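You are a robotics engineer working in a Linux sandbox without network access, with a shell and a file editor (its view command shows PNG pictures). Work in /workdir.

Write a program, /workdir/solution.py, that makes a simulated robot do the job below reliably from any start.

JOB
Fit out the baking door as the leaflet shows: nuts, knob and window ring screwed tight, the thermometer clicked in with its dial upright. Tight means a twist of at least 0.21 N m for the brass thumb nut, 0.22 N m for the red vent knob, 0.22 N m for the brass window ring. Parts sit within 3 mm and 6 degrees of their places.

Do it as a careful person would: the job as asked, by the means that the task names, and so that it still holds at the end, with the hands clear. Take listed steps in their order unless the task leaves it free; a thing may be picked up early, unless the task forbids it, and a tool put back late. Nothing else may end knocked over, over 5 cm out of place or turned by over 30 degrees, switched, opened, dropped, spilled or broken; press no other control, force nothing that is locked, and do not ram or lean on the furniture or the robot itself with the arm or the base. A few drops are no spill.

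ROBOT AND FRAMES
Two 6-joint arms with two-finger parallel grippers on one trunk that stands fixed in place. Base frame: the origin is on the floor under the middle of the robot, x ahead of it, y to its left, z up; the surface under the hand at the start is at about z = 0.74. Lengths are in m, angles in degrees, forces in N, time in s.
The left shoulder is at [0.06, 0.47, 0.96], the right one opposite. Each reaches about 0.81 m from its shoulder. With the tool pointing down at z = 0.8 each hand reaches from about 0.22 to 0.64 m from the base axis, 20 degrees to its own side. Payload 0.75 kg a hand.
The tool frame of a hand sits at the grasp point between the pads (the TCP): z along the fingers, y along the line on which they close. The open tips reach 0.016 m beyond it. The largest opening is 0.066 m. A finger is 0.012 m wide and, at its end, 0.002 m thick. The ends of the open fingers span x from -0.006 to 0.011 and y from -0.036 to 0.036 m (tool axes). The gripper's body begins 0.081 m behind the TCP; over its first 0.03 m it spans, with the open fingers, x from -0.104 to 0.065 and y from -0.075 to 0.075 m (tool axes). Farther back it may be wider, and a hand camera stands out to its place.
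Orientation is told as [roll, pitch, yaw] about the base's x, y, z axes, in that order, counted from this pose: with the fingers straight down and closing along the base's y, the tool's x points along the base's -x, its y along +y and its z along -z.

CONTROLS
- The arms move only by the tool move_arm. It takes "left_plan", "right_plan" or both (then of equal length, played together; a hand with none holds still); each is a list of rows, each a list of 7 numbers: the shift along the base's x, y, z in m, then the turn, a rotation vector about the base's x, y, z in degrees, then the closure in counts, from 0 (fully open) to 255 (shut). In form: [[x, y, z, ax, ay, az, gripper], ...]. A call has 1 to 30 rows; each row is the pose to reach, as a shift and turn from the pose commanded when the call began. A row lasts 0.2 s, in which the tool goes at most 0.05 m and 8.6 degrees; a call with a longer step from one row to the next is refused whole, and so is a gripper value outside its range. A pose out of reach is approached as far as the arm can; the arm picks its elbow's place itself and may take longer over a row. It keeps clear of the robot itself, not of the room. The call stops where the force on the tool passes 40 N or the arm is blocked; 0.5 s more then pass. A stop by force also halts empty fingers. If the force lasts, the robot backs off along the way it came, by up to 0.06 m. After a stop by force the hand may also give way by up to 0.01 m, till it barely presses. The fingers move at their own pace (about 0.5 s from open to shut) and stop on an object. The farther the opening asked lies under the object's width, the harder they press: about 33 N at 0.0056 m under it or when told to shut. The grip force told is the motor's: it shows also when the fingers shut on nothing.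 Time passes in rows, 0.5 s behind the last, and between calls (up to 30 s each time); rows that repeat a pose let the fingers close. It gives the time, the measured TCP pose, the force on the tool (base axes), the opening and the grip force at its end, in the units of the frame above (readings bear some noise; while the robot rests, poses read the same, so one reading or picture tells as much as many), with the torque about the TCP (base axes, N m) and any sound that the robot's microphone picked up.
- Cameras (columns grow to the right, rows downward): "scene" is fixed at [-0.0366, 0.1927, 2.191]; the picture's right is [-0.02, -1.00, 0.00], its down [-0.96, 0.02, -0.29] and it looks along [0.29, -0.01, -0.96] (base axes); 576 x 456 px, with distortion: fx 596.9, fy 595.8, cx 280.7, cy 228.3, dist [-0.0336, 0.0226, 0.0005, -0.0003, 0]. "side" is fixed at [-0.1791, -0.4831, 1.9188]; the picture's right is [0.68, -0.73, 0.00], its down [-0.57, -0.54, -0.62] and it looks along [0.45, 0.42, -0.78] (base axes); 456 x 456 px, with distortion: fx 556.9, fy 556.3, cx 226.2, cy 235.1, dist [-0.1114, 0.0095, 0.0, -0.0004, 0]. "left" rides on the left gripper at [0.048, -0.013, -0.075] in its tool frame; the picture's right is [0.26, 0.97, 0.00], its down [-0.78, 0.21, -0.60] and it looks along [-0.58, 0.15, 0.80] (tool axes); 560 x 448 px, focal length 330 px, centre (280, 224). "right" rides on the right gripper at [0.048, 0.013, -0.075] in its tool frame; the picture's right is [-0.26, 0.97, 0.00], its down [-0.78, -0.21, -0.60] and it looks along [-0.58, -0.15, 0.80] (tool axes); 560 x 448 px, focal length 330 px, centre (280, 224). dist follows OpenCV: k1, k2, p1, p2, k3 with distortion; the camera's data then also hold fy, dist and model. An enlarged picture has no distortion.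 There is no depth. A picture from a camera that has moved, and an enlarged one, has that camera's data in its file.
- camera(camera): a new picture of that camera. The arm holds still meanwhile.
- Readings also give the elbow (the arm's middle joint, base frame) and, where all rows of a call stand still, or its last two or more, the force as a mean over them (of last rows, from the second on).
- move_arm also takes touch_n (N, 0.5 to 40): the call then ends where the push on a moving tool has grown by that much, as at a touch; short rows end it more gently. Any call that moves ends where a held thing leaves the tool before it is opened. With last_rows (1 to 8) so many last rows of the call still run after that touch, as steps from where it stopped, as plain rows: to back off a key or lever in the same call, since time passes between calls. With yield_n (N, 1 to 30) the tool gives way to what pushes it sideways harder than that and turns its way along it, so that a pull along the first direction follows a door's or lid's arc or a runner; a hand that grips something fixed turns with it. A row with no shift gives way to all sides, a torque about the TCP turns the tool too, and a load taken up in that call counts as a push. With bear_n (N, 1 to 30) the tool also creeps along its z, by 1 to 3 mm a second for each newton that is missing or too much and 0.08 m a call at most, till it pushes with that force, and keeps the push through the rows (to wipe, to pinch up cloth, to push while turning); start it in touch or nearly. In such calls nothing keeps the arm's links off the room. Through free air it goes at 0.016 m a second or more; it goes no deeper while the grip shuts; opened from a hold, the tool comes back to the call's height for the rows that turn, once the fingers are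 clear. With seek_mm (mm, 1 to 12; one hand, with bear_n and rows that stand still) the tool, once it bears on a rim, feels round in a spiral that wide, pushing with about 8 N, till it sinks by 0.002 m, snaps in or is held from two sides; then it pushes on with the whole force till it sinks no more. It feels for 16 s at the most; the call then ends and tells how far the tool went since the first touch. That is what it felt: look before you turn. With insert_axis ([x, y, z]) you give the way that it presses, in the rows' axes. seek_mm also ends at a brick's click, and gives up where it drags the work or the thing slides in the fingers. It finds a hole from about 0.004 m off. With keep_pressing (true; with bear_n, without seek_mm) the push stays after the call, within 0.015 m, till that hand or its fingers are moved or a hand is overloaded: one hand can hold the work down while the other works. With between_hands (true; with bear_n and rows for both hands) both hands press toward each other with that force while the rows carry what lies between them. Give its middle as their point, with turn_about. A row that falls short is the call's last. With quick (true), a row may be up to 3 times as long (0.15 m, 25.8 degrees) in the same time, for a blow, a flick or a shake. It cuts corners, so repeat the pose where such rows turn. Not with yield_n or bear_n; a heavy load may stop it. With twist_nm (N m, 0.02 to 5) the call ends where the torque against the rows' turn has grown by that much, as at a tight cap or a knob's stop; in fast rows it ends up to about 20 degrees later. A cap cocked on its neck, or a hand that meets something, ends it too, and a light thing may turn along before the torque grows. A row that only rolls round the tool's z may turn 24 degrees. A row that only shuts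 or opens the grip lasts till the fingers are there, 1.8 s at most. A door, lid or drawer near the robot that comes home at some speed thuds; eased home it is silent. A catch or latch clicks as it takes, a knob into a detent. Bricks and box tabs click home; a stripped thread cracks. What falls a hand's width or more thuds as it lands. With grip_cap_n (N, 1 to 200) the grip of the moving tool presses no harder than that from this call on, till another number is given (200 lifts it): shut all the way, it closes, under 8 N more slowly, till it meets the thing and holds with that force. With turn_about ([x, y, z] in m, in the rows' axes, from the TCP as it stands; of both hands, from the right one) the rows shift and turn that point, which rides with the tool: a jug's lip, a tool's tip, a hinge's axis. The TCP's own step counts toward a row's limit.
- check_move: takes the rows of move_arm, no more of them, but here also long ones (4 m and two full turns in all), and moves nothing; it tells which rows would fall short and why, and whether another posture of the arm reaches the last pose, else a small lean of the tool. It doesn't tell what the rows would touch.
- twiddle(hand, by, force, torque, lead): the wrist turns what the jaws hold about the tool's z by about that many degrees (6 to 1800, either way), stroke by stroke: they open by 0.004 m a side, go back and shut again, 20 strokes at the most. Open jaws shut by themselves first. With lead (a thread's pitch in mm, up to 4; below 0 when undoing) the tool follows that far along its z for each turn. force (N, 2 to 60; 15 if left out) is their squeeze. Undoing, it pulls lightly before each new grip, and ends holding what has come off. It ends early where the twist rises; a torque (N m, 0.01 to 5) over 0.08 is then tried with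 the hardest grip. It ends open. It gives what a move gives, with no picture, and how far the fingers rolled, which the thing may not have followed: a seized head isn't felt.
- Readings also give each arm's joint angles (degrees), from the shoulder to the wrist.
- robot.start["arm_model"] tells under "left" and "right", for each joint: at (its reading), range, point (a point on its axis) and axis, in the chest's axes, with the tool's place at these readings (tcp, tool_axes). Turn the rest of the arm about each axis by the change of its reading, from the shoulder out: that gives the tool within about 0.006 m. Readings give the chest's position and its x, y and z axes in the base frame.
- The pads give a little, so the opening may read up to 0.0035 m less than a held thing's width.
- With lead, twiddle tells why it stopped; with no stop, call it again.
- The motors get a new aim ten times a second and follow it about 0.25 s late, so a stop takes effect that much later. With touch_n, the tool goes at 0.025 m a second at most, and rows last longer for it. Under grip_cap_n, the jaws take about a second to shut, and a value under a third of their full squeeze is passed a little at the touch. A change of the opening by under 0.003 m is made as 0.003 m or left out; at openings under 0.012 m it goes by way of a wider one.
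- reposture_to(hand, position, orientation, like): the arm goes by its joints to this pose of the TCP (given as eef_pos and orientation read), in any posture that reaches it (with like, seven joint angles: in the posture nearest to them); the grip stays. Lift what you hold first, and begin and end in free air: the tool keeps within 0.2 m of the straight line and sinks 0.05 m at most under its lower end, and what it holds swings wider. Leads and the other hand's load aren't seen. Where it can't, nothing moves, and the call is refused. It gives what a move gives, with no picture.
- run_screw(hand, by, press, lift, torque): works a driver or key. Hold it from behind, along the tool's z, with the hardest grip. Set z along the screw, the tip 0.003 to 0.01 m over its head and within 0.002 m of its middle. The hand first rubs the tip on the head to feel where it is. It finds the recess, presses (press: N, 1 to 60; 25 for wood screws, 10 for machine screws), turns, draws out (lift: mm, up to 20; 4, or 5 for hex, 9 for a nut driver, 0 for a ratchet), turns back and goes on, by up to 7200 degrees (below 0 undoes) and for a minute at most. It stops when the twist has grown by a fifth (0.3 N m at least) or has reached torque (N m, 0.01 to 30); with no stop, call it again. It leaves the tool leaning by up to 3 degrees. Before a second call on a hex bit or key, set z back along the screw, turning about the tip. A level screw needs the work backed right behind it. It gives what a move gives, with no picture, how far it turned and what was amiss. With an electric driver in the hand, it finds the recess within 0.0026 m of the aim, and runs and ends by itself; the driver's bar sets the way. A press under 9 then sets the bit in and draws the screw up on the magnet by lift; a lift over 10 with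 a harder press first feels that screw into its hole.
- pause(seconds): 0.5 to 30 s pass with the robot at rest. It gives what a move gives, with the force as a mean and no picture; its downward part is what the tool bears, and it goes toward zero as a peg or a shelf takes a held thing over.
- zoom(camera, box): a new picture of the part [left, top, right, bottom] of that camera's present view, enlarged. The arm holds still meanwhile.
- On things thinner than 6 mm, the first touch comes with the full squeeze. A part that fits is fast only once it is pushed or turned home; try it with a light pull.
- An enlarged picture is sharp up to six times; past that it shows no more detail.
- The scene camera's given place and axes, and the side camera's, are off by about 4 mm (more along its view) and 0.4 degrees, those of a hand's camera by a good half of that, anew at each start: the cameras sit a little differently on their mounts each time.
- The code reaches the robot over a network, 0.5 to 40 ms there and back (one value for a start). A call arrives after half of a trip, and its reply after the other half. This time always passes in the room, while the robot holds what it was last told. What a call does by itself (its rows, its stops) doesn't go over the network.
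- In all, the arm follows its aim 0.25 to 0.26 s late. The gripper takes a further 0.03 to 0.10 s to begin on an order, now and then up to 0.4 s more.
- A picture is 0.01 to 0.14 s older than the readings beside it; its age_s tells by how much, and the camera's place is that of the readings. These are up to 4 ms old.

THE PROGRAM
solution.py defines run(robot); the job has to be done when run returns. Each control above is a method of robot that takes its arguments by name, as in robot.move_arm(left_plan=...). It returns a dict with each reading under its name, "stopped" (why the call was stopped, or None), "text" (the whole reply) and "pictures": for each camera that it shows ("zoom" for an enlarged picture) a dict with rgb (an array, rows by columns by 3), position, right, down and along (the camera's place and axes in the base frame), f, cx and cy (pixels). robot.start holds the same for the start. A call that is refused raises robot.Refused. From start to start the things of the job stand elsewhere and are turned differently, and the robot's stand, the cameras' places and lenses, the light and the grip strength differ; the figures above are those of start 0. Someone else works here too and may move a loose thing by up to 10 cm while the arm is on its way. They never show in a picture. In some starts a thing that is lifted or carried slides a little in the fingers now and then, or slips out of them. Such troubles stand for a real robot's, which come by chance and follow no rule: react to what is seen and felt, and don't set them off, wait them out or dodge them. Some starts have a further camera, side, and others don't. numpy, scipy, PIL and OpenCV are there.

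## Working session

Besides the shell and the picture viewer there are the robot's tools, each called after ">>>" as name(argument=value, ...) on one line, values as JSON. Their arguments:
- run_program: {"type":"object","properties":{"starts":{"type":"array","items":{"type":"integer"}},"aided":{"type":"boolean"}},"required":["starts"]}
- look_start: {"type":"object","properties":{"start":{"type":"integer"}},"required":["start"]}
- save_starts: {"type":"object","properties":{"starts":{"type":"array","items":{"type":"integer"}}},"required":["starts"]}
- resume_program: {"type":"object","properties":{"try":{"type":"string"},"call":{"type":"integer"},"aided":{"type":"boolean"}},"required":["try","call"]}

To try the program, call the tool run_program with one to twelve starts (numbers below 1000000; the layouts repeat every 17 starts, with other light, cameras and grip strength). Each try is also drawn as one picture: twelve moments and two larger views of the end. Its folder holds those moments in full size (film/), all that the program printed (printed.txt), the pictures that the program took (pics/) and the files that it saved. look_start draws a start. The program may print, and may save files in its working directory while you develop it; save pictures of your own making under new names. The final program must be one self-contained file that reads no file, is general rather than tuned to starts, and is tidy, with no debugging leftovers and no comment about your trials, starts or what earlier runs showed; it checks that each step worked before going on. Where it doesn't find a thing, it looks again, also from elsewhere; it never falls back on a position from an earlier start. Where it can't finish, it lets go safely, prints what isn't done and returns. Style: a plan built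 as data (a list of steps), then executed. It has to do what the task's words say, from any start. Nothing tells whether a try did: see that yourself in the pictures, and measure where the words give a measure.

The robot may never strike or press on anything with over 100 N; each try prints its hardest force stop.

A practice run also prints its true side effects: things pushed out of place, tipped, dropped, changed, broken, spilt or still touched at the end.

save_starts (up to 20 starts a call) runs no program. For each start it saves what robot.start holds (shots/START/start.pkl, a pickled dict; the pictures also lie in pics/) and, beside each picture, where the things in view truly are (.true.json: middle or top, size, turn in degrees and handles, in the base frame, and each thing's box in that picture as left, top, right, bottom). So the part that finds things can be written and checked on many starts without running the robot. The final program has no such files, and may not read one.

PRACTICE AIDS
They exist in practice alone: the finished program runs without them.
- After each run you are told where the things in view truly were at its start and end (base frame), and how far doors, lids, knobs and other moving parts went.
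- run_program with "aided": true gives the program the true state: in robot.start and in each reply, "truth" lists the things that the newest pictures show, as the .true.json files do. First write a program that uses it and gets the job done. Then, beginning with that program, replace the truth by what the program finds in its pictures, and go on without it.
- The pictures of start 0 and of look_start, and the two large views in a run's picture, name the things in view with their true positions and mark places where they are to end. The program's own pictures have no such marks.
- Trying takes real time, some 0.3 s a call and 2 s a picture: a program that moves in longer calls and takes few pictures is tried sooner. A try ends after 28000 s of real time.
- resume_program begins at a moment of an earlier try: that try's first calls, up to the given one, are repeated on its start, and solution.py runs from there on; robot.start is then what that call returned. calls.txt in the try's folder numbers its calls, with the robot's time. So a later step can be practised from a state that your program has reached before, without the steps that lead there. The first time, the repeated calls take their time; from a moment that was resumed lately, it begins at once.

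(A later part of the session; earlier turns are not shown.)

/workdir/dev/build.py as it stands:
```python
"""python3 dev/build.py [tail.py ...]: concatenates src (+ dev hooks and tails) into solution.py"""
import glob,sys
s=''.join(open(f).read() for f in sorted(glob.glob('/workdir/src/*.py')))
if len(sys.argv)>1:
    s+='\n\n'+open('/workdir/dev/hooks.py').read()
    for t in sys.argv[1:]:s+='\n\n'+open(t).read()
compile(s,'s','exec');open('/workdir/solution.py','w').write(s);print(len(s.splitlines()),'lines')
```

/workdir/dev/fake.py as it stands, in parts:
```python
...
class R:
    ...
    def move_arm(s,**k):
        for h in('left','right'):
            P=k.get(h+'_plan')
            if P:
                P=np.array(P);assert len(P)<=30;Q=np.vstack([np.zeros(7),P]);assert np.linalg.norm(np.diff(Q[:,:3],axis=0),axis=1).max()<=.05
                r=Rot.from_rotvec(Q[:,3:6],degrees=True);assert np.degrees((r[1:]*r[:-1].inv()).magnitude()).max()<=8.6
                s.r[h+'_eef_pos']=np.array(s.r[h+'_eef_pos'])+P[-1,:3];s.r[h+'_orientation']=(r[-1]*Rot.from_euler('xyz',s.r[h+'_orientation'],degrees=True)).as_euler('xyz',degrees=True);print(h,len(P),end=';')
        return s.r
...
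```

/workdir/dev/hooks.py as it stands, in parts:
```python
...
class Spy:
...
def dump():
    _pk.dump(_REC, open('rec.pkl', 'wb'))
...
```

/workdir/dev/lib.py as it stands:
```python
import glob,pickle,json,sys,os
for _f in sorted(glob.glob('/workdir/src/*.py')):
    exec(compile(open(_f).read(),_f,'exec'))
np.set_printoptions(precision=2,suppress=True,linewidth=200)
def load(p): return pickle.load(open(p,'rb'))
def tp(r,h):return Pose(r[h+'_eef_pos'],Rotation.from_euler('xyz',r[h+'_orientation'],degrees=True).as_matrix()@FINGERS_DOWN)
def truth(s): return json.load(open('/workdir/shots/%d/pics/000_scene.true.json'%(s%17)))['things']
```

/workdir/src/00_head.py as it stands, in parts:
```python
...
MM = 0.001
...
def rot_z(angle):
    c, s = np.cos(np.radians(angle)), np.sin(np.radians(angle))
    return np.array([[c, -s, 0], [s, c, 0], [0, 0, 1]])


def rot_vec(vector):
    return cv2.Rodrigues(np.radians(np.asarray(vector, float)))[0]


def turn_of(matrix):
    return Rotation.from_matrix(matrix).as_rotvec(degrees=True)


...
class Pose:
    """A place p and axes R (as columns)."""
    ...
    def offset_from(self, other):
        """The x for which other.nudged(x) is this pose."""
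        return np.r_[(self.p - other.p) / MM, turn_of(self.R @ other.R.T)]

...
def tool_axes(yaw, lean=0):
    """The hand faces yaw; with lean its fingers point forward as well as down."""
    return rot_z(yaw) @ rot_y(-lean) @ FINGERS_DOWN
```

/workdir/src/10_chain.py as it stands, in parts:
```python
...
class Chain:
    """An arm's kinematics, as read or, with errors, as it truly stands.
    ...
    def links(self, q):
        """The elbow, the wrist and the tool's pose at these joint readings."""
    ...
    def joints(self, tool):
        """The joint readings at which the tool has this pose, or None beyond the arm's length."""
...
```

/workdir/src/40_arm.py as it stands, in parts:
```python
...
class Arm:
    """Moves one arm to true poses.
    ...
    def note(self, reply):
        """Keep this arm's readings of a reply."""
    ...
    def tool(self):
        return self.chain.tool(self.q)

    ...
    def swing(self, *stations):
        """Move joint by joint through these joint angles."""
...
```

```bash
cd /workdir; cat > dev/e4.py <<'E'
def run(robot):
    robot = Spy(robot); A = Arm(robot, 'left'); D = []
    A.swing(A.nominal.joints(Pose([.45, .25, .97], tool_axes(-30))))
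    u = rot_z(-30)[:, 0]; v = rot_z(-30)[:, 1]
    def go(tag, d, r=(0, 0, 0), n=1):
        d = np.array(d, float) * MM; r = np.array(r, float)
        R = robot.move_arm(left_plan=[[*d, *r, 0]] * n); A.note(R); A.aim = Pose(A.aim.p + d, rot_vec(r) @ A.aim.R)
        D.append((tag, A.nominal.joints(A.aim), A.q.copy(), np.array(R['left_joint angles']), A.read_pose.p, A.force, A.torque))
    rng = np.random.default_rng(1)
    go('pre', [0, 0, -20])
    for k in range(10): go('shift2', [0, 0, -2])
    for k in range(12): go('shift.3', [0, 0, -.3])
    for k in range(10): go('tiny', [0, 0, -2], v * .001)
    for k in range(10): go('yaw', [0, 0, -2], [0, 0, .3])
    for k in range(12): go('pitch', [0, 0, -2], v * .1)
    for k in range(12): go('pitchrep', [0, 0, -2], v * .1, 3)
    for k in range(10): go('shift2b', [0, 0, -2])
    for k in range(10): go('rest', [0, 0, 0])
    for k in range(12): go('pitchonly', [0, 0, 0], -v * .15)
    for k in range(12): go('roll', [0, 0, 0], A.aim.R[:, 2] * 5)
    for k in range(10): go('shift6', [0, 0, 6])
    _pk.dump(D, open('D.pkl', 'wb'))
E
python3 dev/build.py dev/e4.py
```

```text
1199 lines
```

>>> run_program(starts=[5], aided=true)

```text
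start 5: the program ran to its end; ended at 94 s after 122 calls; force stops 0; side effects: none; picture: runs/009_start5/film.png
truly, at the start (base frame, m): long ceramic spacer middle [0.578, 0.36, 0.758], turned -153.0 degrees; long ceramic spacer middle [0.379, 0.36, 0.758], turned 69.0 degrees; wooden handle bar middle [0.484, 0.448, 0.751], turned 84.0 degrees; steel vent disc middle [0.277, -0.38, 0.749], turned 85.0 degrees; short brass collar middle [0.534, -0.159, 0.748], turned 113.0 degrees; round sight glass middle [0.585, -0.191, 0.746], turned 171.0 degrees; stepped ceramic bush middle [0.344, -0.249, 0.754], turned -3.0 degrees; brass thumb nut middle [0.25, 0.497, 0.748], turned -144.0 degrees; brass thumb nut middle [0.561, 0.471, 0.748], turned 7.0 degrees; red vent knob middle [0.272, -0.204, 0.75], turned -17.0 degrees; brass window ring middle [0.595, -0.329, 0.752], turned 63.0 degrees; oven thermometer middle [0.395, 0.623, 0.767], turned 89.0 degrees; baking door middle [0.395, 0.09, 0.791], turned -90.0 degrees
truly, at the end (base frame, m): long ceramic spacer middle [0.578, 0.36, 0.758], turned -153.0 degrees; long ceramic spacer middle [0.379, 0.36, 0.758], turned 69.0 degrees; wooden handle bar middle [0.484, 0.448, 0.751], turned 84.0 degrees; steel vent disc middle [0.277, -0.38, 0.749], turned 85.0 degrees; short brass collar middle [0.534, -0.159, 0.748], turned 113.0 degrees; round sight glass middle [0.585, -0.191, 0.746], turned 171.0 degrees; stepped ceramic bush middle [0.344, -0.249, 0.754], turned -3.0 degrees; brass thumb nut middle [0.25, 0.497, 0.748], turned -144.0 degrees; brass thumb nut middle [0.561, 0.471, 0.748], turned 7.0 degrees; red vent knob middle [0.272, -0.204, 0.75], turned -17.0 degrees; brass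 window ring middle [0.595, -0.329, 0.752], turned 63.0 degrees; oven thermometer middle [0.395, 0.623, 0.767], turned 89.0 degrees; baking door middle [0.395, 0.09, 0.791], turned -90.0 degrees; leaflet middle [0.773, 0.033, 0.873], turned -91.0 degrees
```

```bash
cd /workdir; cat > /tmp/t.py <<'E'
exec(open('/workdir/dev/lib.py').read())
C=Chain(np.array([.06,.47,.96]));K=Arm.STIFFNESS*[1,1,1.3,1.3,1.25,1]
def leads(q,F,T):
    _,w,t=C.links(q);J=np.column_stack([(C.links(q+.01*e)[1]-w)/np.radians(.01) for e in np.eye(6)[:3]])
    A=np.column_stack([np.radians(turn_of(C.tool(q+.01*e).R@t.R.T))/np.radians(.01) for e in np.eye(6)[3:]])
    return -np.r_[J.T@F,A.T@T]/K
D=load('runs/009_start5/D.pkl');out={}
for tag,a,q,j,p,F,T in D:
    j=j[[0,1,3,4,5,6]]*[-1,1,1,-1,1,-1];l=leads(q,F,T);out.setdefault(tag,[]).append(np.r_[(j+l-a)[[2,3,4]],(a-j)[4]])
for t,v in out.items():
    v=np.array(v);print(t,'\n  q2',v[:,0],'\n  q3',v[:,1],'\n  q4',v[:,2],'\n  a-j4',v[:,3])
E
python3 /tmp/t.py | cut -c1-220
```

```text
pre 
  q2 [-0.12] 
  q3 [-1.36] 
  q4 [0.97] 
  a-j4 [-1.2]
shift2 
  q2 [-0.3  -0.16 -0.27 -0.18 -0.33 -0.09 -0.26 -0.26  0.15 -0.11] 
  q3 [-1.38 -1.35 -1.35 -1.44 -1.38 -1.29 -1.32 -1.22 -1.24 -1.11] 
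  q4 [0.94 0.96 0.96 0.9  0.94 0.92 1.02 0.97 0.79 0.96] 
  a-j4 [-1.25 -1.29 -1.24 -1.18 -1.22 -1.16 -1.3  -1.24 -1.08 -1.22]
shift.3 
  q2 [-0.16 -0.2  -0.16 -0.22 -0.09 -0.09 -0.17 -0.07 -0.14 -0.25 -0.1   0.05] 
  q3 [-1.36 -1.32 -1.32 -1.29 -1.31 -1.19 -1.29 -1.38 -1.48 -1.4  -1.28 -1.3 ] 
  q4 [0.9  0.99 0.91 0.95 0.81 0.9  0.93 0.9  0.88 0.95 0.93 0.78] 
  a-j4 [-1.17 -1.22 -1.17 -1.22 -1.07 -1.13 -1.18 -1.13 -1.18 -1.23 -1.18 -1.03]
tiny 
  q2 [-0.18 -0.12 -0.11  0.16  0.03  0.04  0.18 -0.01  0.14 -0.05] 
  q3 [-1.29 -1.21 -1.38 -1.49 -1.3  -1.31 -1.44 -1.43 -1.15 -1.3 ] 
  q4 [0.9  0.82 0.85 0.68 0.81 0.85 0.87 0.92 0.79 0.76] 
  a-j4 [-1.16 -1.1  -1.13 -0.97 -1.1  -1.13 -1.16 -1.19 -1.02 -1.05]
yaw 
  q2 [ 0.51  0.28  0.49 -0.03  0.4   0.5   0.49 -0.14  0.32  0.24] 
  q3 [-1.43 -1.39 -1.49 -1.28 -1.43 -1.62 -1.43 -1.34 -1.35 -1.62] 
  q4 [0.51 0.55 0.48 0.9  0.45 0.6  0.4  0.84 0.77 0.54] 
  a-j4 [-0.78 -0.8  -0.73 -0.75 -0.78 -0.9  -0.63 -0.75 -1.07 -0.79]
pitch 
  q2 [0.18 0.26 0.48 0.63 0.48 0.72 0.43 0.53 0.74 0.53 0.39 0.7 ] 
  q3 [-1.36 -1.25 -1.13 -1.2  -1.16 -1.25 -1.09 -1.38 -1.44 -1.43 -1.29 -1.46] 
  q4 [0.75 0.58 0.44 0.38 0.5  0.41 0.57 0.48 0.34 0.46 0.55 0.39] 
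  a-j4 [-0.77 -0.86 -0.74 -0.62 -0.7  -0.68 -0.56 -0.73 -0.61 -0.58 -0.76 -0.63]
pitchrep 
  q2 [0.29 0.38 0.59 0.23 0.56 0.81 0.32 0.56 0.97 0.34 0.46 0.88] 
  q3 [-1.37 -1.4  -1.44 -1.51 -1.43 -1.44 -1.51 -1.52 -1.37 -1.46 -1.44 -1.5 ] 
  q4 [0.82 0.65 0.44 0.78 0.56 0.28 0.59 0.43 0.36 0.75 0.47 0.35] 
  a-j4 [-0.6  -0.77 -0.74 -0.51 -0.68 -0.54 -0.61 -0.67 -0.63 -0.7  -0.76 -0.62]
shift2b 
  q2 [0.76 0.74 1.01 0.68 0.76 0.77 0.57 0.77 0.97 1.02] 
  q3 [-1.38 -1.58 -1.28 -1.34 -1.3  -1.48 -1.41 -1.42 -1.53 -1.39] 
  q4 [0.36 0.43 0.22 0.33 0.33 0.3  0.43 0.34 0.32 0.25] 
  a-j4 [-0.61 -0.71 -0.51 -0.61 -0.6  -0.59 -0.69 -0.58 -0.57 -0.56]
rest 
  q2 [0.74 0.68 0.66 0.72 0.8  0.75 0.78 0.76 0.81 0.75] 
  q3 [-1.44 -1.47 -1.55 -1.5  -1.57 -1.59 -1.48 -1.45 -1.38 -1.5 ] 
  q4 [0.3  0.23 0.23 0.23 0.24 0.28 0.2  0.27 0.26 0.3 ] 
  a-j4 [-0.56 -0.46 -0.46 -0.46 -0.46 -0.46 -0.46 -0.46 -0.46 -0.46]
pitchonly 
  q2 [0.56 0.52 0.13 0.57 0.64 0.42 0.48 0.72 0.8  0.53 0.71 0.62] 
  q3 [-1.48 -1.51 -1.43 -1.66 -1.35 -1.19 -1.1  -1.73 -1.72 -1.85 -1.37 -1.22] 
  q4 [0.54 0.72 0.94 0.63 0.45 0.64 0.84 0.34 0.39 0.64 0.37 0.54] 
  a-j4 [-0.68 -0.89 -1.1  -0.92 -0.73 -0.85 -1.06 -0.58 -0.69 -0.91 -0.62 -0.84]
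roll 
  q2 [ 0.53  0.79  0.25 -0.17 -0.06  0.25 -0.3  -0.22 -1.1  -0.67 -0.7  -0.7 ] 
  q3 [-1.75 -1.24 -1.25 -1.79 -1.95 -1.38 -1.91 -1.13 -1.55 -1.52 -1.32 -1.37] 
  q4 [0.66 0.4  1.12 1.47 1.43 1.12 1.67 1.58 2.49 2.35 2.29 2.39] 
  a-j4 [-0.74 -0.64 -1.24 -1.24 -1.24 -1.24 -1.74 -1.74 -2.24 -2.14 -2.14 -2.14]
shift6 
  q2 [-0.85 -0.87 -0.85 -0.89 -0.93 -0.88 -1.06 -1.1  -1.23 -1.08] 
  q3 [-1.19 -1.23 -1.28 -1.19 -1.2  -1.32 -1.09 -1.27 -1.15 -1.25] 
  q4 [2.42 2.35 2.33 2.43 2.41 2.38 2.44 2.49 2.56 2.52] 
  a-j4 [-2.15 -2.06 -2.06 -2.15 -2.14 -2.11 -2.18 -2.24 -2.3  -2.24]
```

```bash
cd /workdir; cat > /tmp/t.py <<'E'
exec(open('/workdir/dev/lib.py').read())
C=Chain(np.array([.06,.47,.96]));K=Arm.STIFFNESS*[1,1,1.3,1.3,1.25,1]
def leads(q,F,T):
    _,w,t=C.links(q);J=np.column_stack([(C.links(q+.01*e)[1]-w)/np.radians(.01) for e in np.eye(6)[:3]])
    A=np.column_stack([np.radians(turn_of(C.tool(q+.01*e).R@t.R.T))/np.radians(.01) for e in np.eye(6)[3:]])
    return -np.r_[J.T@F,A.T@T]/K
for s in (0,1,2,3,5,7,13):
    S=load(f'shots/{s}/start.pkl');print(s,S['left_eef_pos'],S['left_orientation'],S['left_ft_force'],S['left_torque'],S['right_eef_pos'],S['right_orientation'])
D=load('runs/009_start5/D.pkl');out={}
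for tag,a,q,j,p,F,T in D:
    l=leads(q,F,T);out.setdefault(tag,[]).append(C.tool(q+l).offset_from(C.tool(a)))
for t,v in out.items(): v=np.array(v);print(t,v.mean(0),v.std(0))
for t in('pitchonly','yaw','pitchrep'):print(t,'\n',(np.array(out[t])[:,3:]@rot_z(-30)).T)
E
python3 /tmp/t.py | cut -c1-220
```

```text
0 [0.3284, 0.1325, 1.0435] [0.6, 0.4, -0.1] [0.1, -0.7, -0.2] [0.02, -0.01, 0.02] [0.382, -0.1689, 0.9925] [-0.5, 0.6, 0.2]
1 [0.3417, 0.0929, 0.988] [0.6, 0.5, -0.1] [-0.2, 0.0, 0.7] [0.03, 0.04, 0.01] [0.3844, -0.163, 0.9616] [-0.3, 0.5, 0.1]
2 [0.3517, 0.0459, 1.0064] [0.7, 0.4, -0.1] [-1.2, 1.3, -0.3] [-0.05, 0.02, 0.0] [0.3572, -0.2164, 1.0627] [-0.4, 0.5, 0.3]
3 [0.3405, 0.0957, 0.9861] [0.5, 0.5, -0.2] [-0.4, -0.1, -0.3] [-0.02, -0.02, 0.0] [0.3235, -0.143, 1.0091] [-0.3, 0.5, 0.1]
5 [0.2857, 0.0486, 1.05] [0.7, 0.4, -0.1] [0.2, -1.5, 0.9] [0.04, 0.02, 0.05] [0.3562, -0.2195, 1.0128] [-0.4, 0.4, 0.1]
7 [0.3535, 0.0164, 0.9586] [0.8, 0.5, -0.1] [0.7, -1.8, 0.5] [0.03, -0.01, -0.01] [0.3543, -0.2732, 1.0268] [-0.4, 0.5, 0.1]
13 [0.3535, -0.0027, 0.9587] [0.7, 0.5, -0.1] [1.5, -1.3, 0.5] [0.04, 0.02, 0.0] [0.3849, -0.3413, 1.0644] [-0.2, 0.5, 0.1]
pre [-2.67  1.07  0.25 -0.77  1.35 -0.15] [0. 0. 0. 0. 0. 0.]
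shift2 [-2.1   1.8   0.12 -0.73  1.33 -0.25] [0.98 0.99 1.69 0.15 0.21 0.16]
shift.3 [-2.01  2.2  -0.5  -0.73  1.4  -0.08] [0.61 0.93 1.41 0.13 0.16 0.13]
tiny [-2.53  2.25 -0.63 -0.67  1.37 -0.11] [0.68 0.72 1.58 0.12 0.21 0.12]
yaw [-3.62  1.83 -1.51 -0.78  1.4  -0.12] [1.05 0.73 2.21 0.15 0.25 0.24]
pitch [-4.04  2.52 -0.69 -0.68  1.24 -0.21] [0.94 1.09 1.63 0.11 0.19 0.22]
pitchrep [-3.7   3.23  0.04 -0.75  1.22 -0.05] [0.93 1.27 1.45 0.11 0.14 0.23]
shift2b [-4.66  3.81 -1.13 -0.68  1.29 -0.1 ] [0.93 1.23 1.29 0.1  0.17 0.22]
rest [-4.24  3.34 -0.72 -0.81  1.2  -0.04] [0.61 1.09 1.43 0.09 0.18 0.14]
pitchonly [-4.28  3.34 -0.04 -0.7   1.34 -0.02] [0.92 0.76 1.49 0.24 0.24 0.24]
roll [-3.58  3.06  1.22 -0.48  1.79  0.4 ] [1.13 1.18 2.03 0.24 0.26 0.2 ]
shift6 [-2.54  1.89  3.98 -0.22  1.88  0.21] [0.65 0.96 0.97 0.09 0.13 0.19]
pitchonly 
 [[-1.3  -1.33 -1.25 -1.45 -1.14 -1.1  -1.04 -1.47 -1.47 -1.57 -1.15 -1.03]
 [ 0.81  1.26  0.79  0.99  0.56  0.69  1.42  0.32  0.75  0.64  0.67  0.8 ]
 [-0.18 -0.11  0.08  0.12 -0.13 -0.31 -0.37 -0.01  0.19  0.57 -0.02 -0.11]]
yaw 
 [[-1.35 -1.3  -1.38 -1.17 -1.42 -1.57 -1.4  -1.29 -1.31 -1.55]
 [ 1.37  0.87  0.75  0.54  1.08  0.72  0.77  0.35  1.02  0.81]
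 [-0.25 -0.2  -0.03 -0.24 -0.22 -0.28  0.08 -0.02 -0.49  0.42]]
pitchrep 
 [[-1.18 -1.2  -1.24 -1.31 -1.24 -1.25 -1.31 -1.32 -1.2  -1.28 -1.26 -1.32]
 [ 0.89  0.63  0.54  0.84  0.7   0.72  0.61  0.52  1.08  0.41  0.57  0.7 ]
 [ 0.02  0.04 -0.26 -0.35  0.31  0.17 -0.06 -0.35 -0.36  0.19 -0.11  0.15]]
```

```bash
cd /workdir; ls; wc -l src/* dev/*
```

```text
dev
pics
runs
shots
solution.py
src
start0
     119 src/00_head.py
      63 src/10_chain.py
     256 src/20_view.py
     146 src/30_shapes.py
      44 src/35_kinds.py
     235 src/40_arm.py
      94 src/60_room.py
     170 src/70_hands.py
      11 dev/a1.py
     128 dev/a2.out
      45 dev/a2.py
      45 dev/a3.py
      11 dev/a4.py
      26 dev/a5.py
      31 dev/a6.py
      15 dev/a7.py
      56 dev/a8.py
      37 dev/b1.py
      37 dev/b2.py
      44 dev/base0.py
       7 dev/build.py
      50 dev/e1.py
      25 dev/e2.py
     111 dev/e3.py
      22 dev/e4.py
      21 dev/fake.py
      46 dev/hooks.py
       7 dev/lib.py
       9 dev/mont.py
   93829 dev/pnp.pkl
      15 dev/show.py
   95755 total
```

```bash
cd /workdir; cat src/00_head.py src/10_chain.py src/20_view.py
```

```text
"""Fit out the baking door as its leaflet shows.

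Places are kept in the base frame as it is pinned to the door: the fixed camera finds the door and
the loose parts, each arm is then calibrated against the door through its hand camera, and every
grasp and every fit is aimed and checked by matching the parts' outlines to that camera's pictures.
Lengths are in metres, angles in degrees.
"""
from dataclasses import dataclass

import cv2
import numpy as np
from scipy.optimize import least_squares
from scipy.spatial.transform import Rotation

MM = 0.001
UP = np.array([0.0, 0.0, 1.0])


class Trouble(Exception):
    """A step did not come out as it should; it may be tried again."""


# ---------------------------------------------------------------------------------- geometry

def rot_x(angle):
    c, s = np.cos(np.radians(angle)), np.sin(np.radians(angle))
    return np.array([[1, 0, 0], [0, c, -s], [0, s, c]])


def rot_y(angle):
    c, s = np.cos(np.radians(angle)), np.sin(np.radians(angle))
    return np.array([[c, 0, s], [0, 1, 0], [-s, 0, c]])


def rot_z(angle):
    c, s = np.cos(np.radians(angle)), np.sin(np.radians(angle))
    return np.array([[c, -s, 0], [s, c, 0], [0, 0, 1]])


def rot_vec(vector):
    return cv2.Rodrigues(np.radians(np.asarray(vector, float)))[0]


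def turn_of(matrix):
    return Rotation.from_matrix(matrix).as_rotvec(degrees=True)


def norm(vector):
    return float(np.linalg.norm(vector))


def unit(vector):
    return np.asarray(vector, float) / norm(vector)


def wrap(angle, period=360):
    return (angle + period / 2) % period - period / 2


def heading(vector):
    return float(np.degrees(np.arctan2(vector[1], vector[0])))


def angle_between(a, b):
    return float(np.degrees(np.arccos(np.clip(unit(a) @ unit(b), -1, 1))))


class Pose:
    """A place p and axes R (as columns)."""

    def __init__(self, p=(0, 0, 0), R=None):
        self.p = np.array(p, float)
        self.R = np.eye(3) if R is None else np.array(R, float)

    def __matmul__(self, other):
        return Pose(self.p + self.R @ other.p, self.R @ other.R)

    def inverse(self):
        return Pose(-self.R.T @ self.p, self.R.T)

    def apply(self, points):
        return np.asarray(points, float) @ self.R.T + self.p

    def local(self, points):
        return (np.asarray(points, float) - self.p) @ self.R

    def shifted(self, shift):
        return Pose(self.p + shift, self.R)

    def raised(self, height):
        return Pose(self.p + height * UP, self.R)

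    def nudged(self, x):
        """Shifted by x[:3] (mm) and turned about its own place by x[3:6], in the outer axes."""
        return Pose(self.p + MM * np.asarray(x[:3]), rot_vec(x[3:6]) @ self.R)

    def turned_about(self, point, turn):
        return Pose(point + turn @ (self.p - point), turn @ self.R)

    def offset_from(self, other):
        """The x for which other.nudged(x) is this pose."""
        return np.r_[(self.p - other.p) / MM, turn_of(self.R @ other.R.T)]

    @property
    def yaw(self):
        return heading(self.R[:, 0])

    @property
    def tilt(self):
        return angle_between(self.R[:, 2], UP)


FINGERS_DOWN = np.diag([-1.0, 1.0, -1.0])


def tool_axes(yaw, lean=0):
    """The hand faces yaw; with lean its fingers point forward as well as down."""
    return rot_z(yaw) @ rot_y(-lean) @ FINGERS_DOWN



# ---------------------------------------------------------------------------------- the arms' geometry

JOINT_LOW = np.array([-150, -70, 28, -150, 16, -168])
JOINT_HIGH = np.array([150, 66, 162, 150, 118, 168])


class Chain:
    """An arm's kinematics, as read or, with errors, as it truly stands.

    The errors are: six joint offsets, the base's shift and tilt, two link lengths (mm) and the
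    sag of shoulder, elbow and wrist.
    """
    SIGMA = np.array([2, 2, 2, 4, 4, 4, 8, 8, 8, 0.5, 0.5, 1.5, 1.5, 0.5, 0.5, 0.5])
    HAND = 0.1997

    def __init__(self, shoulder, errors=np.zeros(len(SIGMA))):
        self.shoulder, self.offsets, self.sags = shoulder, errors[:6], errors[13:16]
        self.base = Pose(shoulder).nudged(np.r_[errors[6:11], 0])
        self.upper = np.array([0.06, 0, 0.3 + errors[11] * MM])
        self.fore = 0.3 + errors[12] * MM

    def slack(self, q):
        """True minus read joint angles."""
        upper, fore, pitch, roll = np.radians([q[1] + 11.3, q[1] + q[2], q[4], q[3]])
        hand = np.sin(pitch) * np.cos(fore) + np.cos(pitch) * np.cos(roll) * np.sin(fore)
        shoulder, elbow, wrist = self.sags * [1.2 * np.sin(upper) + 0.7 * np.sin(fore) - 1.4, np.sin(fore) - 0.8, hand]
        return self.offsets + [0, shoulder, elbow, 0, wrist, 0]

    def links(self, q):
        """The elbow, the wrist and the tool's pose at these joint readings."""
        q = q + self.slack(q)
        R = self.base.R @ rot_z(q[0]) @ rot_y(q[1])
        elbow = self.base.p + R @ self.upper
        R = R @ rot_y(q[2])
        wrist = elbow + self.fore * R[:, 2]
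        R = R @ rot_z(q[3]) @ rot_y(q[4]) @ rot_z(q[5])
        return elbow, wrist, Pose(wrist + self.HAND * R[:, 2], R)

    def tool(self, q):
        return self.links(q)[2]

    def joints(self, tool):
        """The joint readings at which the tool has this pose, or None beyond the arm's length."""
        wrist = self.base.local(tool.p - self.HAND * tool.R[:, 2])
        upper, crank = norm(self.upper), np.arctan2(self.upper[0], self.upper[2])
        cosine = (wrist @ wrist - upper ** 2 - self.fore ** 2) / (2 * upper * self.fore)
        if abs(cosine) > 1:
            return None
        bend = np.arccos(cosine)
        pitch = (np.arctan2(norm(wrist[:2]), wrist[2])
                 - np.arctan2(self.fore * np.sin(bend), upper + self.fore * cosine))
        q = np.array([heading(wrist), np.degrees(pitch - crank), np.degrees(bend + crank), 0, 0, 0])
        M = (self.base.R @ rot_z(q[0]) @ rot_y(q[1] + q[2])).T @ tool.R
        q[3:] = np.degrees([np.arctan2(M[1, 2], M[0, 2]), np.arccos(np.clip(M[2, 2], -1, 1)),
                            np.arctan2(M[2, 1], -M[2, 0])])
        return wrap(q - self.slack(q - self.offsets))

    def leeway(self, tool):
        """By how many degrees the nearest joint stays off its limit; below 0 if out of reach."""
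        q = self.joints(tool)
        return -99.0 if q is None else float(min((q - JOINT_LOW).min(), (JOINT_HIGH - q).min()))

# ---------------------------------------------------------------------------------- pictures

class View:
    """A picture as a pinhole camera sees it, with that camera's pose."""

    def __init__(self, picture, pose=None):
        rgb = np.ascontiguousarray(picture["rgb"])
        self.f = float(picture["f"])
        self.centre = np.array([picture["cx"], picture["cy"]], float)
        if picture.get("dist") is not None:
            cx, cy = self.centre
            lens = np.array([[self.f, 0, cx], [0, picture.get("fy", self.f), cy], [0, 0, 1]])
            plain = np.array([[self.f, 0, cx], [0, self.f, cy], [0, 0, 1]])
            rgb = cv2.undistort(rgb, lens, np.array(picture["dist"], float), None, plain)
        self.centre -= 0.5
        self.rgb = rgb
        self.smooth = cv2.GaussianBlur(rgb.astype(np.float32), (0, 0), 0.7)
        self.size = np.array(rgb.shape[1::-1])
        axes = np.column_stack([picture["right"], picture["down"], picture["along"]])
        self.told = Pose(picture["position"], Rotation.from_matrix(axes).as_matrix())
        self.pose = pose or self.told
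        self.free = np.ones(rgb.shape[:2], np.uint8)

    def pixels(self, local):
        return self.centre + self.f * local[..., :2] / np.maximum(local[..., 2:], 1e-3)

    def project(self, points):
        return self.pixels(self.pose.local(points))

    def ray(self, pixel):
        return self.pose.R @ unit(np.r_[(np.asarray(pixel) - self.centre) / self.f, 1])

    def on_level(self, pixel, height):
        ray = self.ray(pixel)
        return self.pose.p + ray * (height - self.pose.p[2]) / ray[2]

    def cover(self, points, margin=0):
        """Mark what lies behind the convex body with these corners as hidden."""
        hull = cv2.convexHull(np.clip(self.project(points), -9000, 9000).astype(np.int32))
        cv2.fillConvexPoly(self.free, hull, 0)
        if margin:
            cv2.polylines(self.free, [hull], True, 0, 2 * int(margin))

    def shows(self, pixels, border=3):
        inside = ((pixels >= border) & (pixels < self.size - 1 - border)).all(-1)
        at = np.clip(np.round(pixels), 0, self.size - 1).astype(int)
        return inside & (self.free[at[..., 1], at[..., 0]] > 0)

    def colours(self, pixels):
        grid = np.asarray(pixels, np.float32).reshape(-1, pixels.shape[-2], 2)
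        found = cv2.remap(self.smooth, grid, None, cv2.INTER_LINEAR, borderMode=cv2.BORDER_REPLICATE)
        return found.reshape(*pixels.shape[:-1], 3)

    def edges(self, pixels, normals, reach, signs):
        """How far along each normal the likeliest edge lies, and its contrast.

        A sign of 1 asks for an edge that is brighter against the normal, -1 for the opposite.
        """
        step = 0.5 if reach <= 8 else 1.0
        lag = int(round(1 / step))
        along = np.arange(-reach - 2, reach + 2.01, step)
        line = pixels[:, None] + along[:, None] * normals[:, None]
        side = 1.5 * np.c_[-normals[:, 1], normals[:, 0]][:, None]
        profile = (self.colours(line - side) + self.colours(line) + self.colours(line + side)) / 3
        change = profile[:, :-2 * lag] - profile[:, 2 * lag:]
        along = along[lag:-lag]
        contrast = np.linalg.norm(change, axis=2)
        contrast[change.sum(2) * signs[:, None] < 0] = 0
        inner = contrast[:, 1:-1]
        peak = (inner >= contrast[:, :-2]) & (inner > contrast[:, 2:]) & self.shows(line[:, lag + 1:-lag - 1], 1)
        merit = peak * np.sqrt(inner) * np.exp(-0.5 * (along[1:-1] / (0.8 * reach)) ** 2)
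        best = merit.argmax(1) + 1
        rows = np.arange(len(pixels))
        a, b, c = (contrast[rows, best + k] for k in (-1, 0, 1))
        offset = along[best] + step * np.clip(0.5 * (a - c) / np.minimum(a - 2 * b + c, -1e-6), -0.5, 0.5)
        return offset, np.where(merit.max(1) > 0, b, 0)


class Outline:
    """Points on a thing's visible edges: place, direction, brighter side and weight.

    Seen in a picture, sign 1 means brighter on the left of the direction.
    """

    def __init__(self, rows=None):
        self.rows = np.zeros((0, 8)) if rows is None else rows

    @classmethod
    def of(cls, points, tangents, sign=0, weight=1.0):
        points = np.atleast_2d(points)
        ones = np.ones(len(points))
        return cls(np.c_[points, np.broadcast_to(tangents, points.shape), sign * ones, weight * ones])

    @classmethod
    def circle(cls, centre, radius, count, sign=0, weight=1.0):
        """A level circle; seen from above, sign 1 means brighter inside."""
        angles = np.arange(count) * 2 * np.pi / count
        c, s = np.cos(angles), np.sin(angles)
        return cls.of(np.asarray(centre) + radius * np.c_[c, s, 0 * c], np.c_[-s, c, 0 * c], sign, weight)

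    @classmethod
    def line(cls, a, b, count, sign=0, weight=1.0):
        a, b = np.asarray(a, float), np.asarray(b, float)
        return cls.of(a + (b - a) * ((np.arange(count) + 0.5) / count)[:, None], unit(b - a), sign, weight)

    @classmethod
    def sides(cls, eye, centre, radius, low, high, count, sign=0, weight=1.0):
        """The two silhouette lines of an upright cylinder; sign 1 means a brighter cylinder."""
        toward = np.asarray(eye[:2]) - centre[:2]
        if norm(toward) < 1.2 * radius:
            return cls()
        spread = np.degrees(np.arccos(radius / norm(toward)))
        left, right = (np.r_[centre[:2], 0] + radius * rot_z(heading(toward) + s * spread)[:, 0] for s in (-1, 1))
        return (cls.line(right + low * UP, right + high * UP, count, sign, weight)
                + cls.line(left + high * UP, left + low * UP, count, sign, weight))

    def __add__(self, other):
        return Outline(np.vstack([self.rows, other.rows]))

    def __len__(self):
        return len(self.rows)

    def only(self, mask):
        return Outline(self.rows[mask])

    @property
    def points(self):
        return self.rows[:, :3]


class Match:
    """An outline fitted to a picture.

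    place(x) gives the pose of the outline's frame as the camera sees it; sigma is how far each
    x may plausibly stray from 0.
    """

    def __init__(self, view, outline, place, sigma, reaches, start=None, faint=7.0):
        self.view, self.place = view, place
        sigma = np.asarray(sigma, float)
        self.x = np.zeros(len(sigma)) if start is None else np.array(start, float)
        self.information = np.zeros((len(sigma), len(sigma)))
        self.count, self.share, self.scatter = 0, 0.0, 9.0
        for reach in reaches:
            rows = outline.rows[view.shows(self.pixels(outline.points, self.x))]
            if len(rows) < 6:
                return
            points = rows[:, :3]
            pixels = self.pixels(points, self.x)
            ahead = self.pixels(points + 1e-4 * rows[:, 3:6], self.x) - pixels
            normals = np.c_[-ahead[:, 1], ahead[:, 0]] / (np.linalg.norm(ahead, axis=1, keepdims=True) + 1e-12)
            offset, contrast = view.edges(pixels, normals, reach, rows[:, 6])
            seen = (pixels * normals).sum(1) + offset
            trust = rows[:, 7] * np.clip(contrast / (3 * faint), 0, 1) * (contrast > faint)
            slopes = np.column_stack([
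                ((self.pixels(points, self.x + 0.01 * e) - pixels) * normals).sum(1) / 0.01
                for e in np.eye(len(sigma))])
            for scale in np.maximum(reach * np.array([1.0, 0.5, 0.3, 0.2]), 0.5):
                miss = seen - (self.pixels(points, self.x) * normals).sum(1)
                weight = trust / (1 + (miss / scale) ** 2) ** 2
                self.information = slopes.T @ (weight[:, None] * slopes)
                self.x += np.linalg.solve(self.information + np.diag(sigma ** -2.0),
                                          slopes.T @ (weight * miss) - self.x / sigma ** 2)
            miss = np.abs(seen - (self.pixels(points, self.x) * normals).sum(1))
            self.good = (trust > 0) & (miss < max(1.2, 0.3 * reach))
            self.rows, self.miss = rows, miss
            self.count = int(self.good.sum())
            self.share = float(rows[self.good, 7].sum() / rows[:, 7].sum())
            self.scatter = float(np.sqrt(np.mean(miss[self.good] ** 2))) if self.count else 9.0

    def pixels(self, points, x):
        return self.view.pixels(self.place(x).apply(points))

    def covariance(self, mm, degrees):
        """How unsure a fitted pose is, given this much doubt beyond what the picture leaves."""
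        return np.linalg.inv(self.information / 2 + 1e-3 * np.eye(6)) + np.diag([mm ** 2] * 3 + [degrees ** 2] * 3)


def turned_onto_spots(view, points):
    """The camera's pose, turned so that these points fall on small bright spots in a dark field."""
    grey = cv2.GaussianBlur(view.rgb.min(2).astype(np.float32), (0, 0), 1)
    bright = (grey > 1.4 * cv2.morphologyEx(grey, cv2.MORPH_OPEN, np.ones((21, 21))) + 16).astype(np.uint8)
    green = view.smooth[..., 1] > 1.12 * view.smooth[..., 0] + 2
    _, _, stats, centres = cv2.connectedComponentsWithStats(bright * view.free)
    empty = np.ones(grey.shape, np.uint8)
    for (x, y, w, h, area), (u, v) in zip(stats[1:], centres[1:]):
        around = np.s_[max(y - 3, 0):y + h + 3, max(x - 3, 0):x + w + 3]
        if 6 < area < 330 and max(w, h) < 2.2 * min(w, h) and green[around].mean() < 0.3:
            empty[int(v + 0.5), int(u + 0.5)] = 0
    nearness = np.exp(-0.5 * (cv2.distanceTransform(empty, cv2.DIST_L2, 3) / 7) ** 2)
    turns = np.mgrid[-11:11.1:0.8, -11:11.1:0.8, -9:9.1:1.5].reshape(3, -1).T
    axes = view.pose.R @ Rotation.from_rotvec(turns, degrees=True).as_matrix()
    pixels = view.pixels((points - view.pose.p) @ axes)
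    at = np.clip(np.round(pixels), 0, view.size - 1).astype(int)
    return Pose(view.pose.p, axes[(nearness[at[..., 1], at[..., 0]] * view.shows(pixels)).sum(1).argmax()])



def grid(reach, step, axes):
    """Shifts up to a reach along each of these axes, within a ball."""
    line = np.arange(-int(reach / step), int(reach / step) + 1) * step
    shifts = np.stack(np.meshgrid(*[line] * len(axes)), -1).reshape(-1, len(axes))
    return shifts[np.linalg.norm(shifts, axis=1) <= reach + 1e-9] @ np.array(axes, float)


class Search:
    """Scores outlines against a picture's edges, forgiving misses of about blur pixels."""

    def __init__(self, view, blur):
        self.view, self.scale = view, min(1.0, 1.2 / blur)
        small = cv2.resize(view.smooth, None, fx=self.scale, fy=self.scale, interpolation=cv2.INTER_AREA)
        small = np.log(small + 25)
        gx, gy = (cv2.Sobel(small, -1, dx, 1 - dx, scale=1 / 8) for dx in (1, 0))
        strength = np.hypot(np.linalg.norm(gx, axis=2), np.linalg.norm(gy, axis=2)) + 1e-6
        self.maps = []
        for angle in np.radians(np.arange(0, 180, 15)):
            across = np.linalg.norm(gx * np.cos(angle) + gy * np.sin(angle), axis=2) / strength
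            self.maps.append(cv2.GaussianBlur(across ** 8 * strength ** 2 / (strength ** 2 + 0.04 ** 2), (0, 0), 0.6))
        self.maps = np.array(self.maps)

    def scores(self, shape, pose, shifts):
        outline = shape.outline(pose.local(self.view.pose.p))
        points = pose.apply(outline.points)
        ahead = self.view.project(pose.apply(outline.points + 1e-4 * outline.rows[:, 3:6])) - self.view.project(points)
        bins = np.round(np.degrees(np.arctan2(ahead[:, 0], -ahead[:, 1])) / 15).astype(int) % 12
        pixels = self.view.project(points + shifts[:, None])
        shown = self.view.shows(pixels)
        at = np.clip((pixels + 0.5) * self.scale, 0, np.array(self.maps.shape[:0:-1]) - 1).astype(int)
        found = (self.maps[bins, at[..., 1], at[..., 0]] * shown).sum(1)
        return found / np.maximum(shown.sum(1), 0.5 * len(points))


def refine(view, shape, pose, sigma, slack, frame=np.eye(3)):
    """Fit a shape that is within slack (m) of this pose; sigma is in the axes of frame, about the shape's middle."""
    pivot = Pose(pose.apply(shape.height / 2 * UP), frame)
    inner, seen_from = pivot.inverse() @ pose, view.pose.inverse() @ pivot
    reach = max(slack * view.f / seen_from.p[2], 2.5)
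    x = np.zeros(6)
    for reaches in ((reach, 0.7 * reach), (max(0.45 * reach, 2.5), max(0.3 * reach, 2), 2)):
        outline = shape.outline((pivot @ Pose().nudged(x) @ inner).local(view.pose.p))
        match = Match(view, outline, lambda x: seen_from @ Pose().nudged(x) @ inner, sigma, reaches, x, faint=4)
        x = match.x
    return pivot @ Pose().nudged(x) @ inner, match


def locate(view, shape, guesses, shifts, step, sigma, frame=np.eye(3), tries=3):
    """The pose among the shifted guesses at which the shape fits the picture best, and that fit."""
    search = Search(view, step * view.f / view.pose.local(guesses[0].p)[2])
    found = []
    for guess in guesses:
        scores = search.scores(shape, guess, shifts)
        found.append((scores.max(), guess.shifted(shifts[scores.argmax()])))
    found.sort(key=lambda item: -item[0])
    fits = [refine(view, shape, pose, sigma, 1.2 * step, frame) for _, pose in found[:tries]]
    return max(fits, key=lambda fit: fit[1].share * min(fit[1].count, 40))
```

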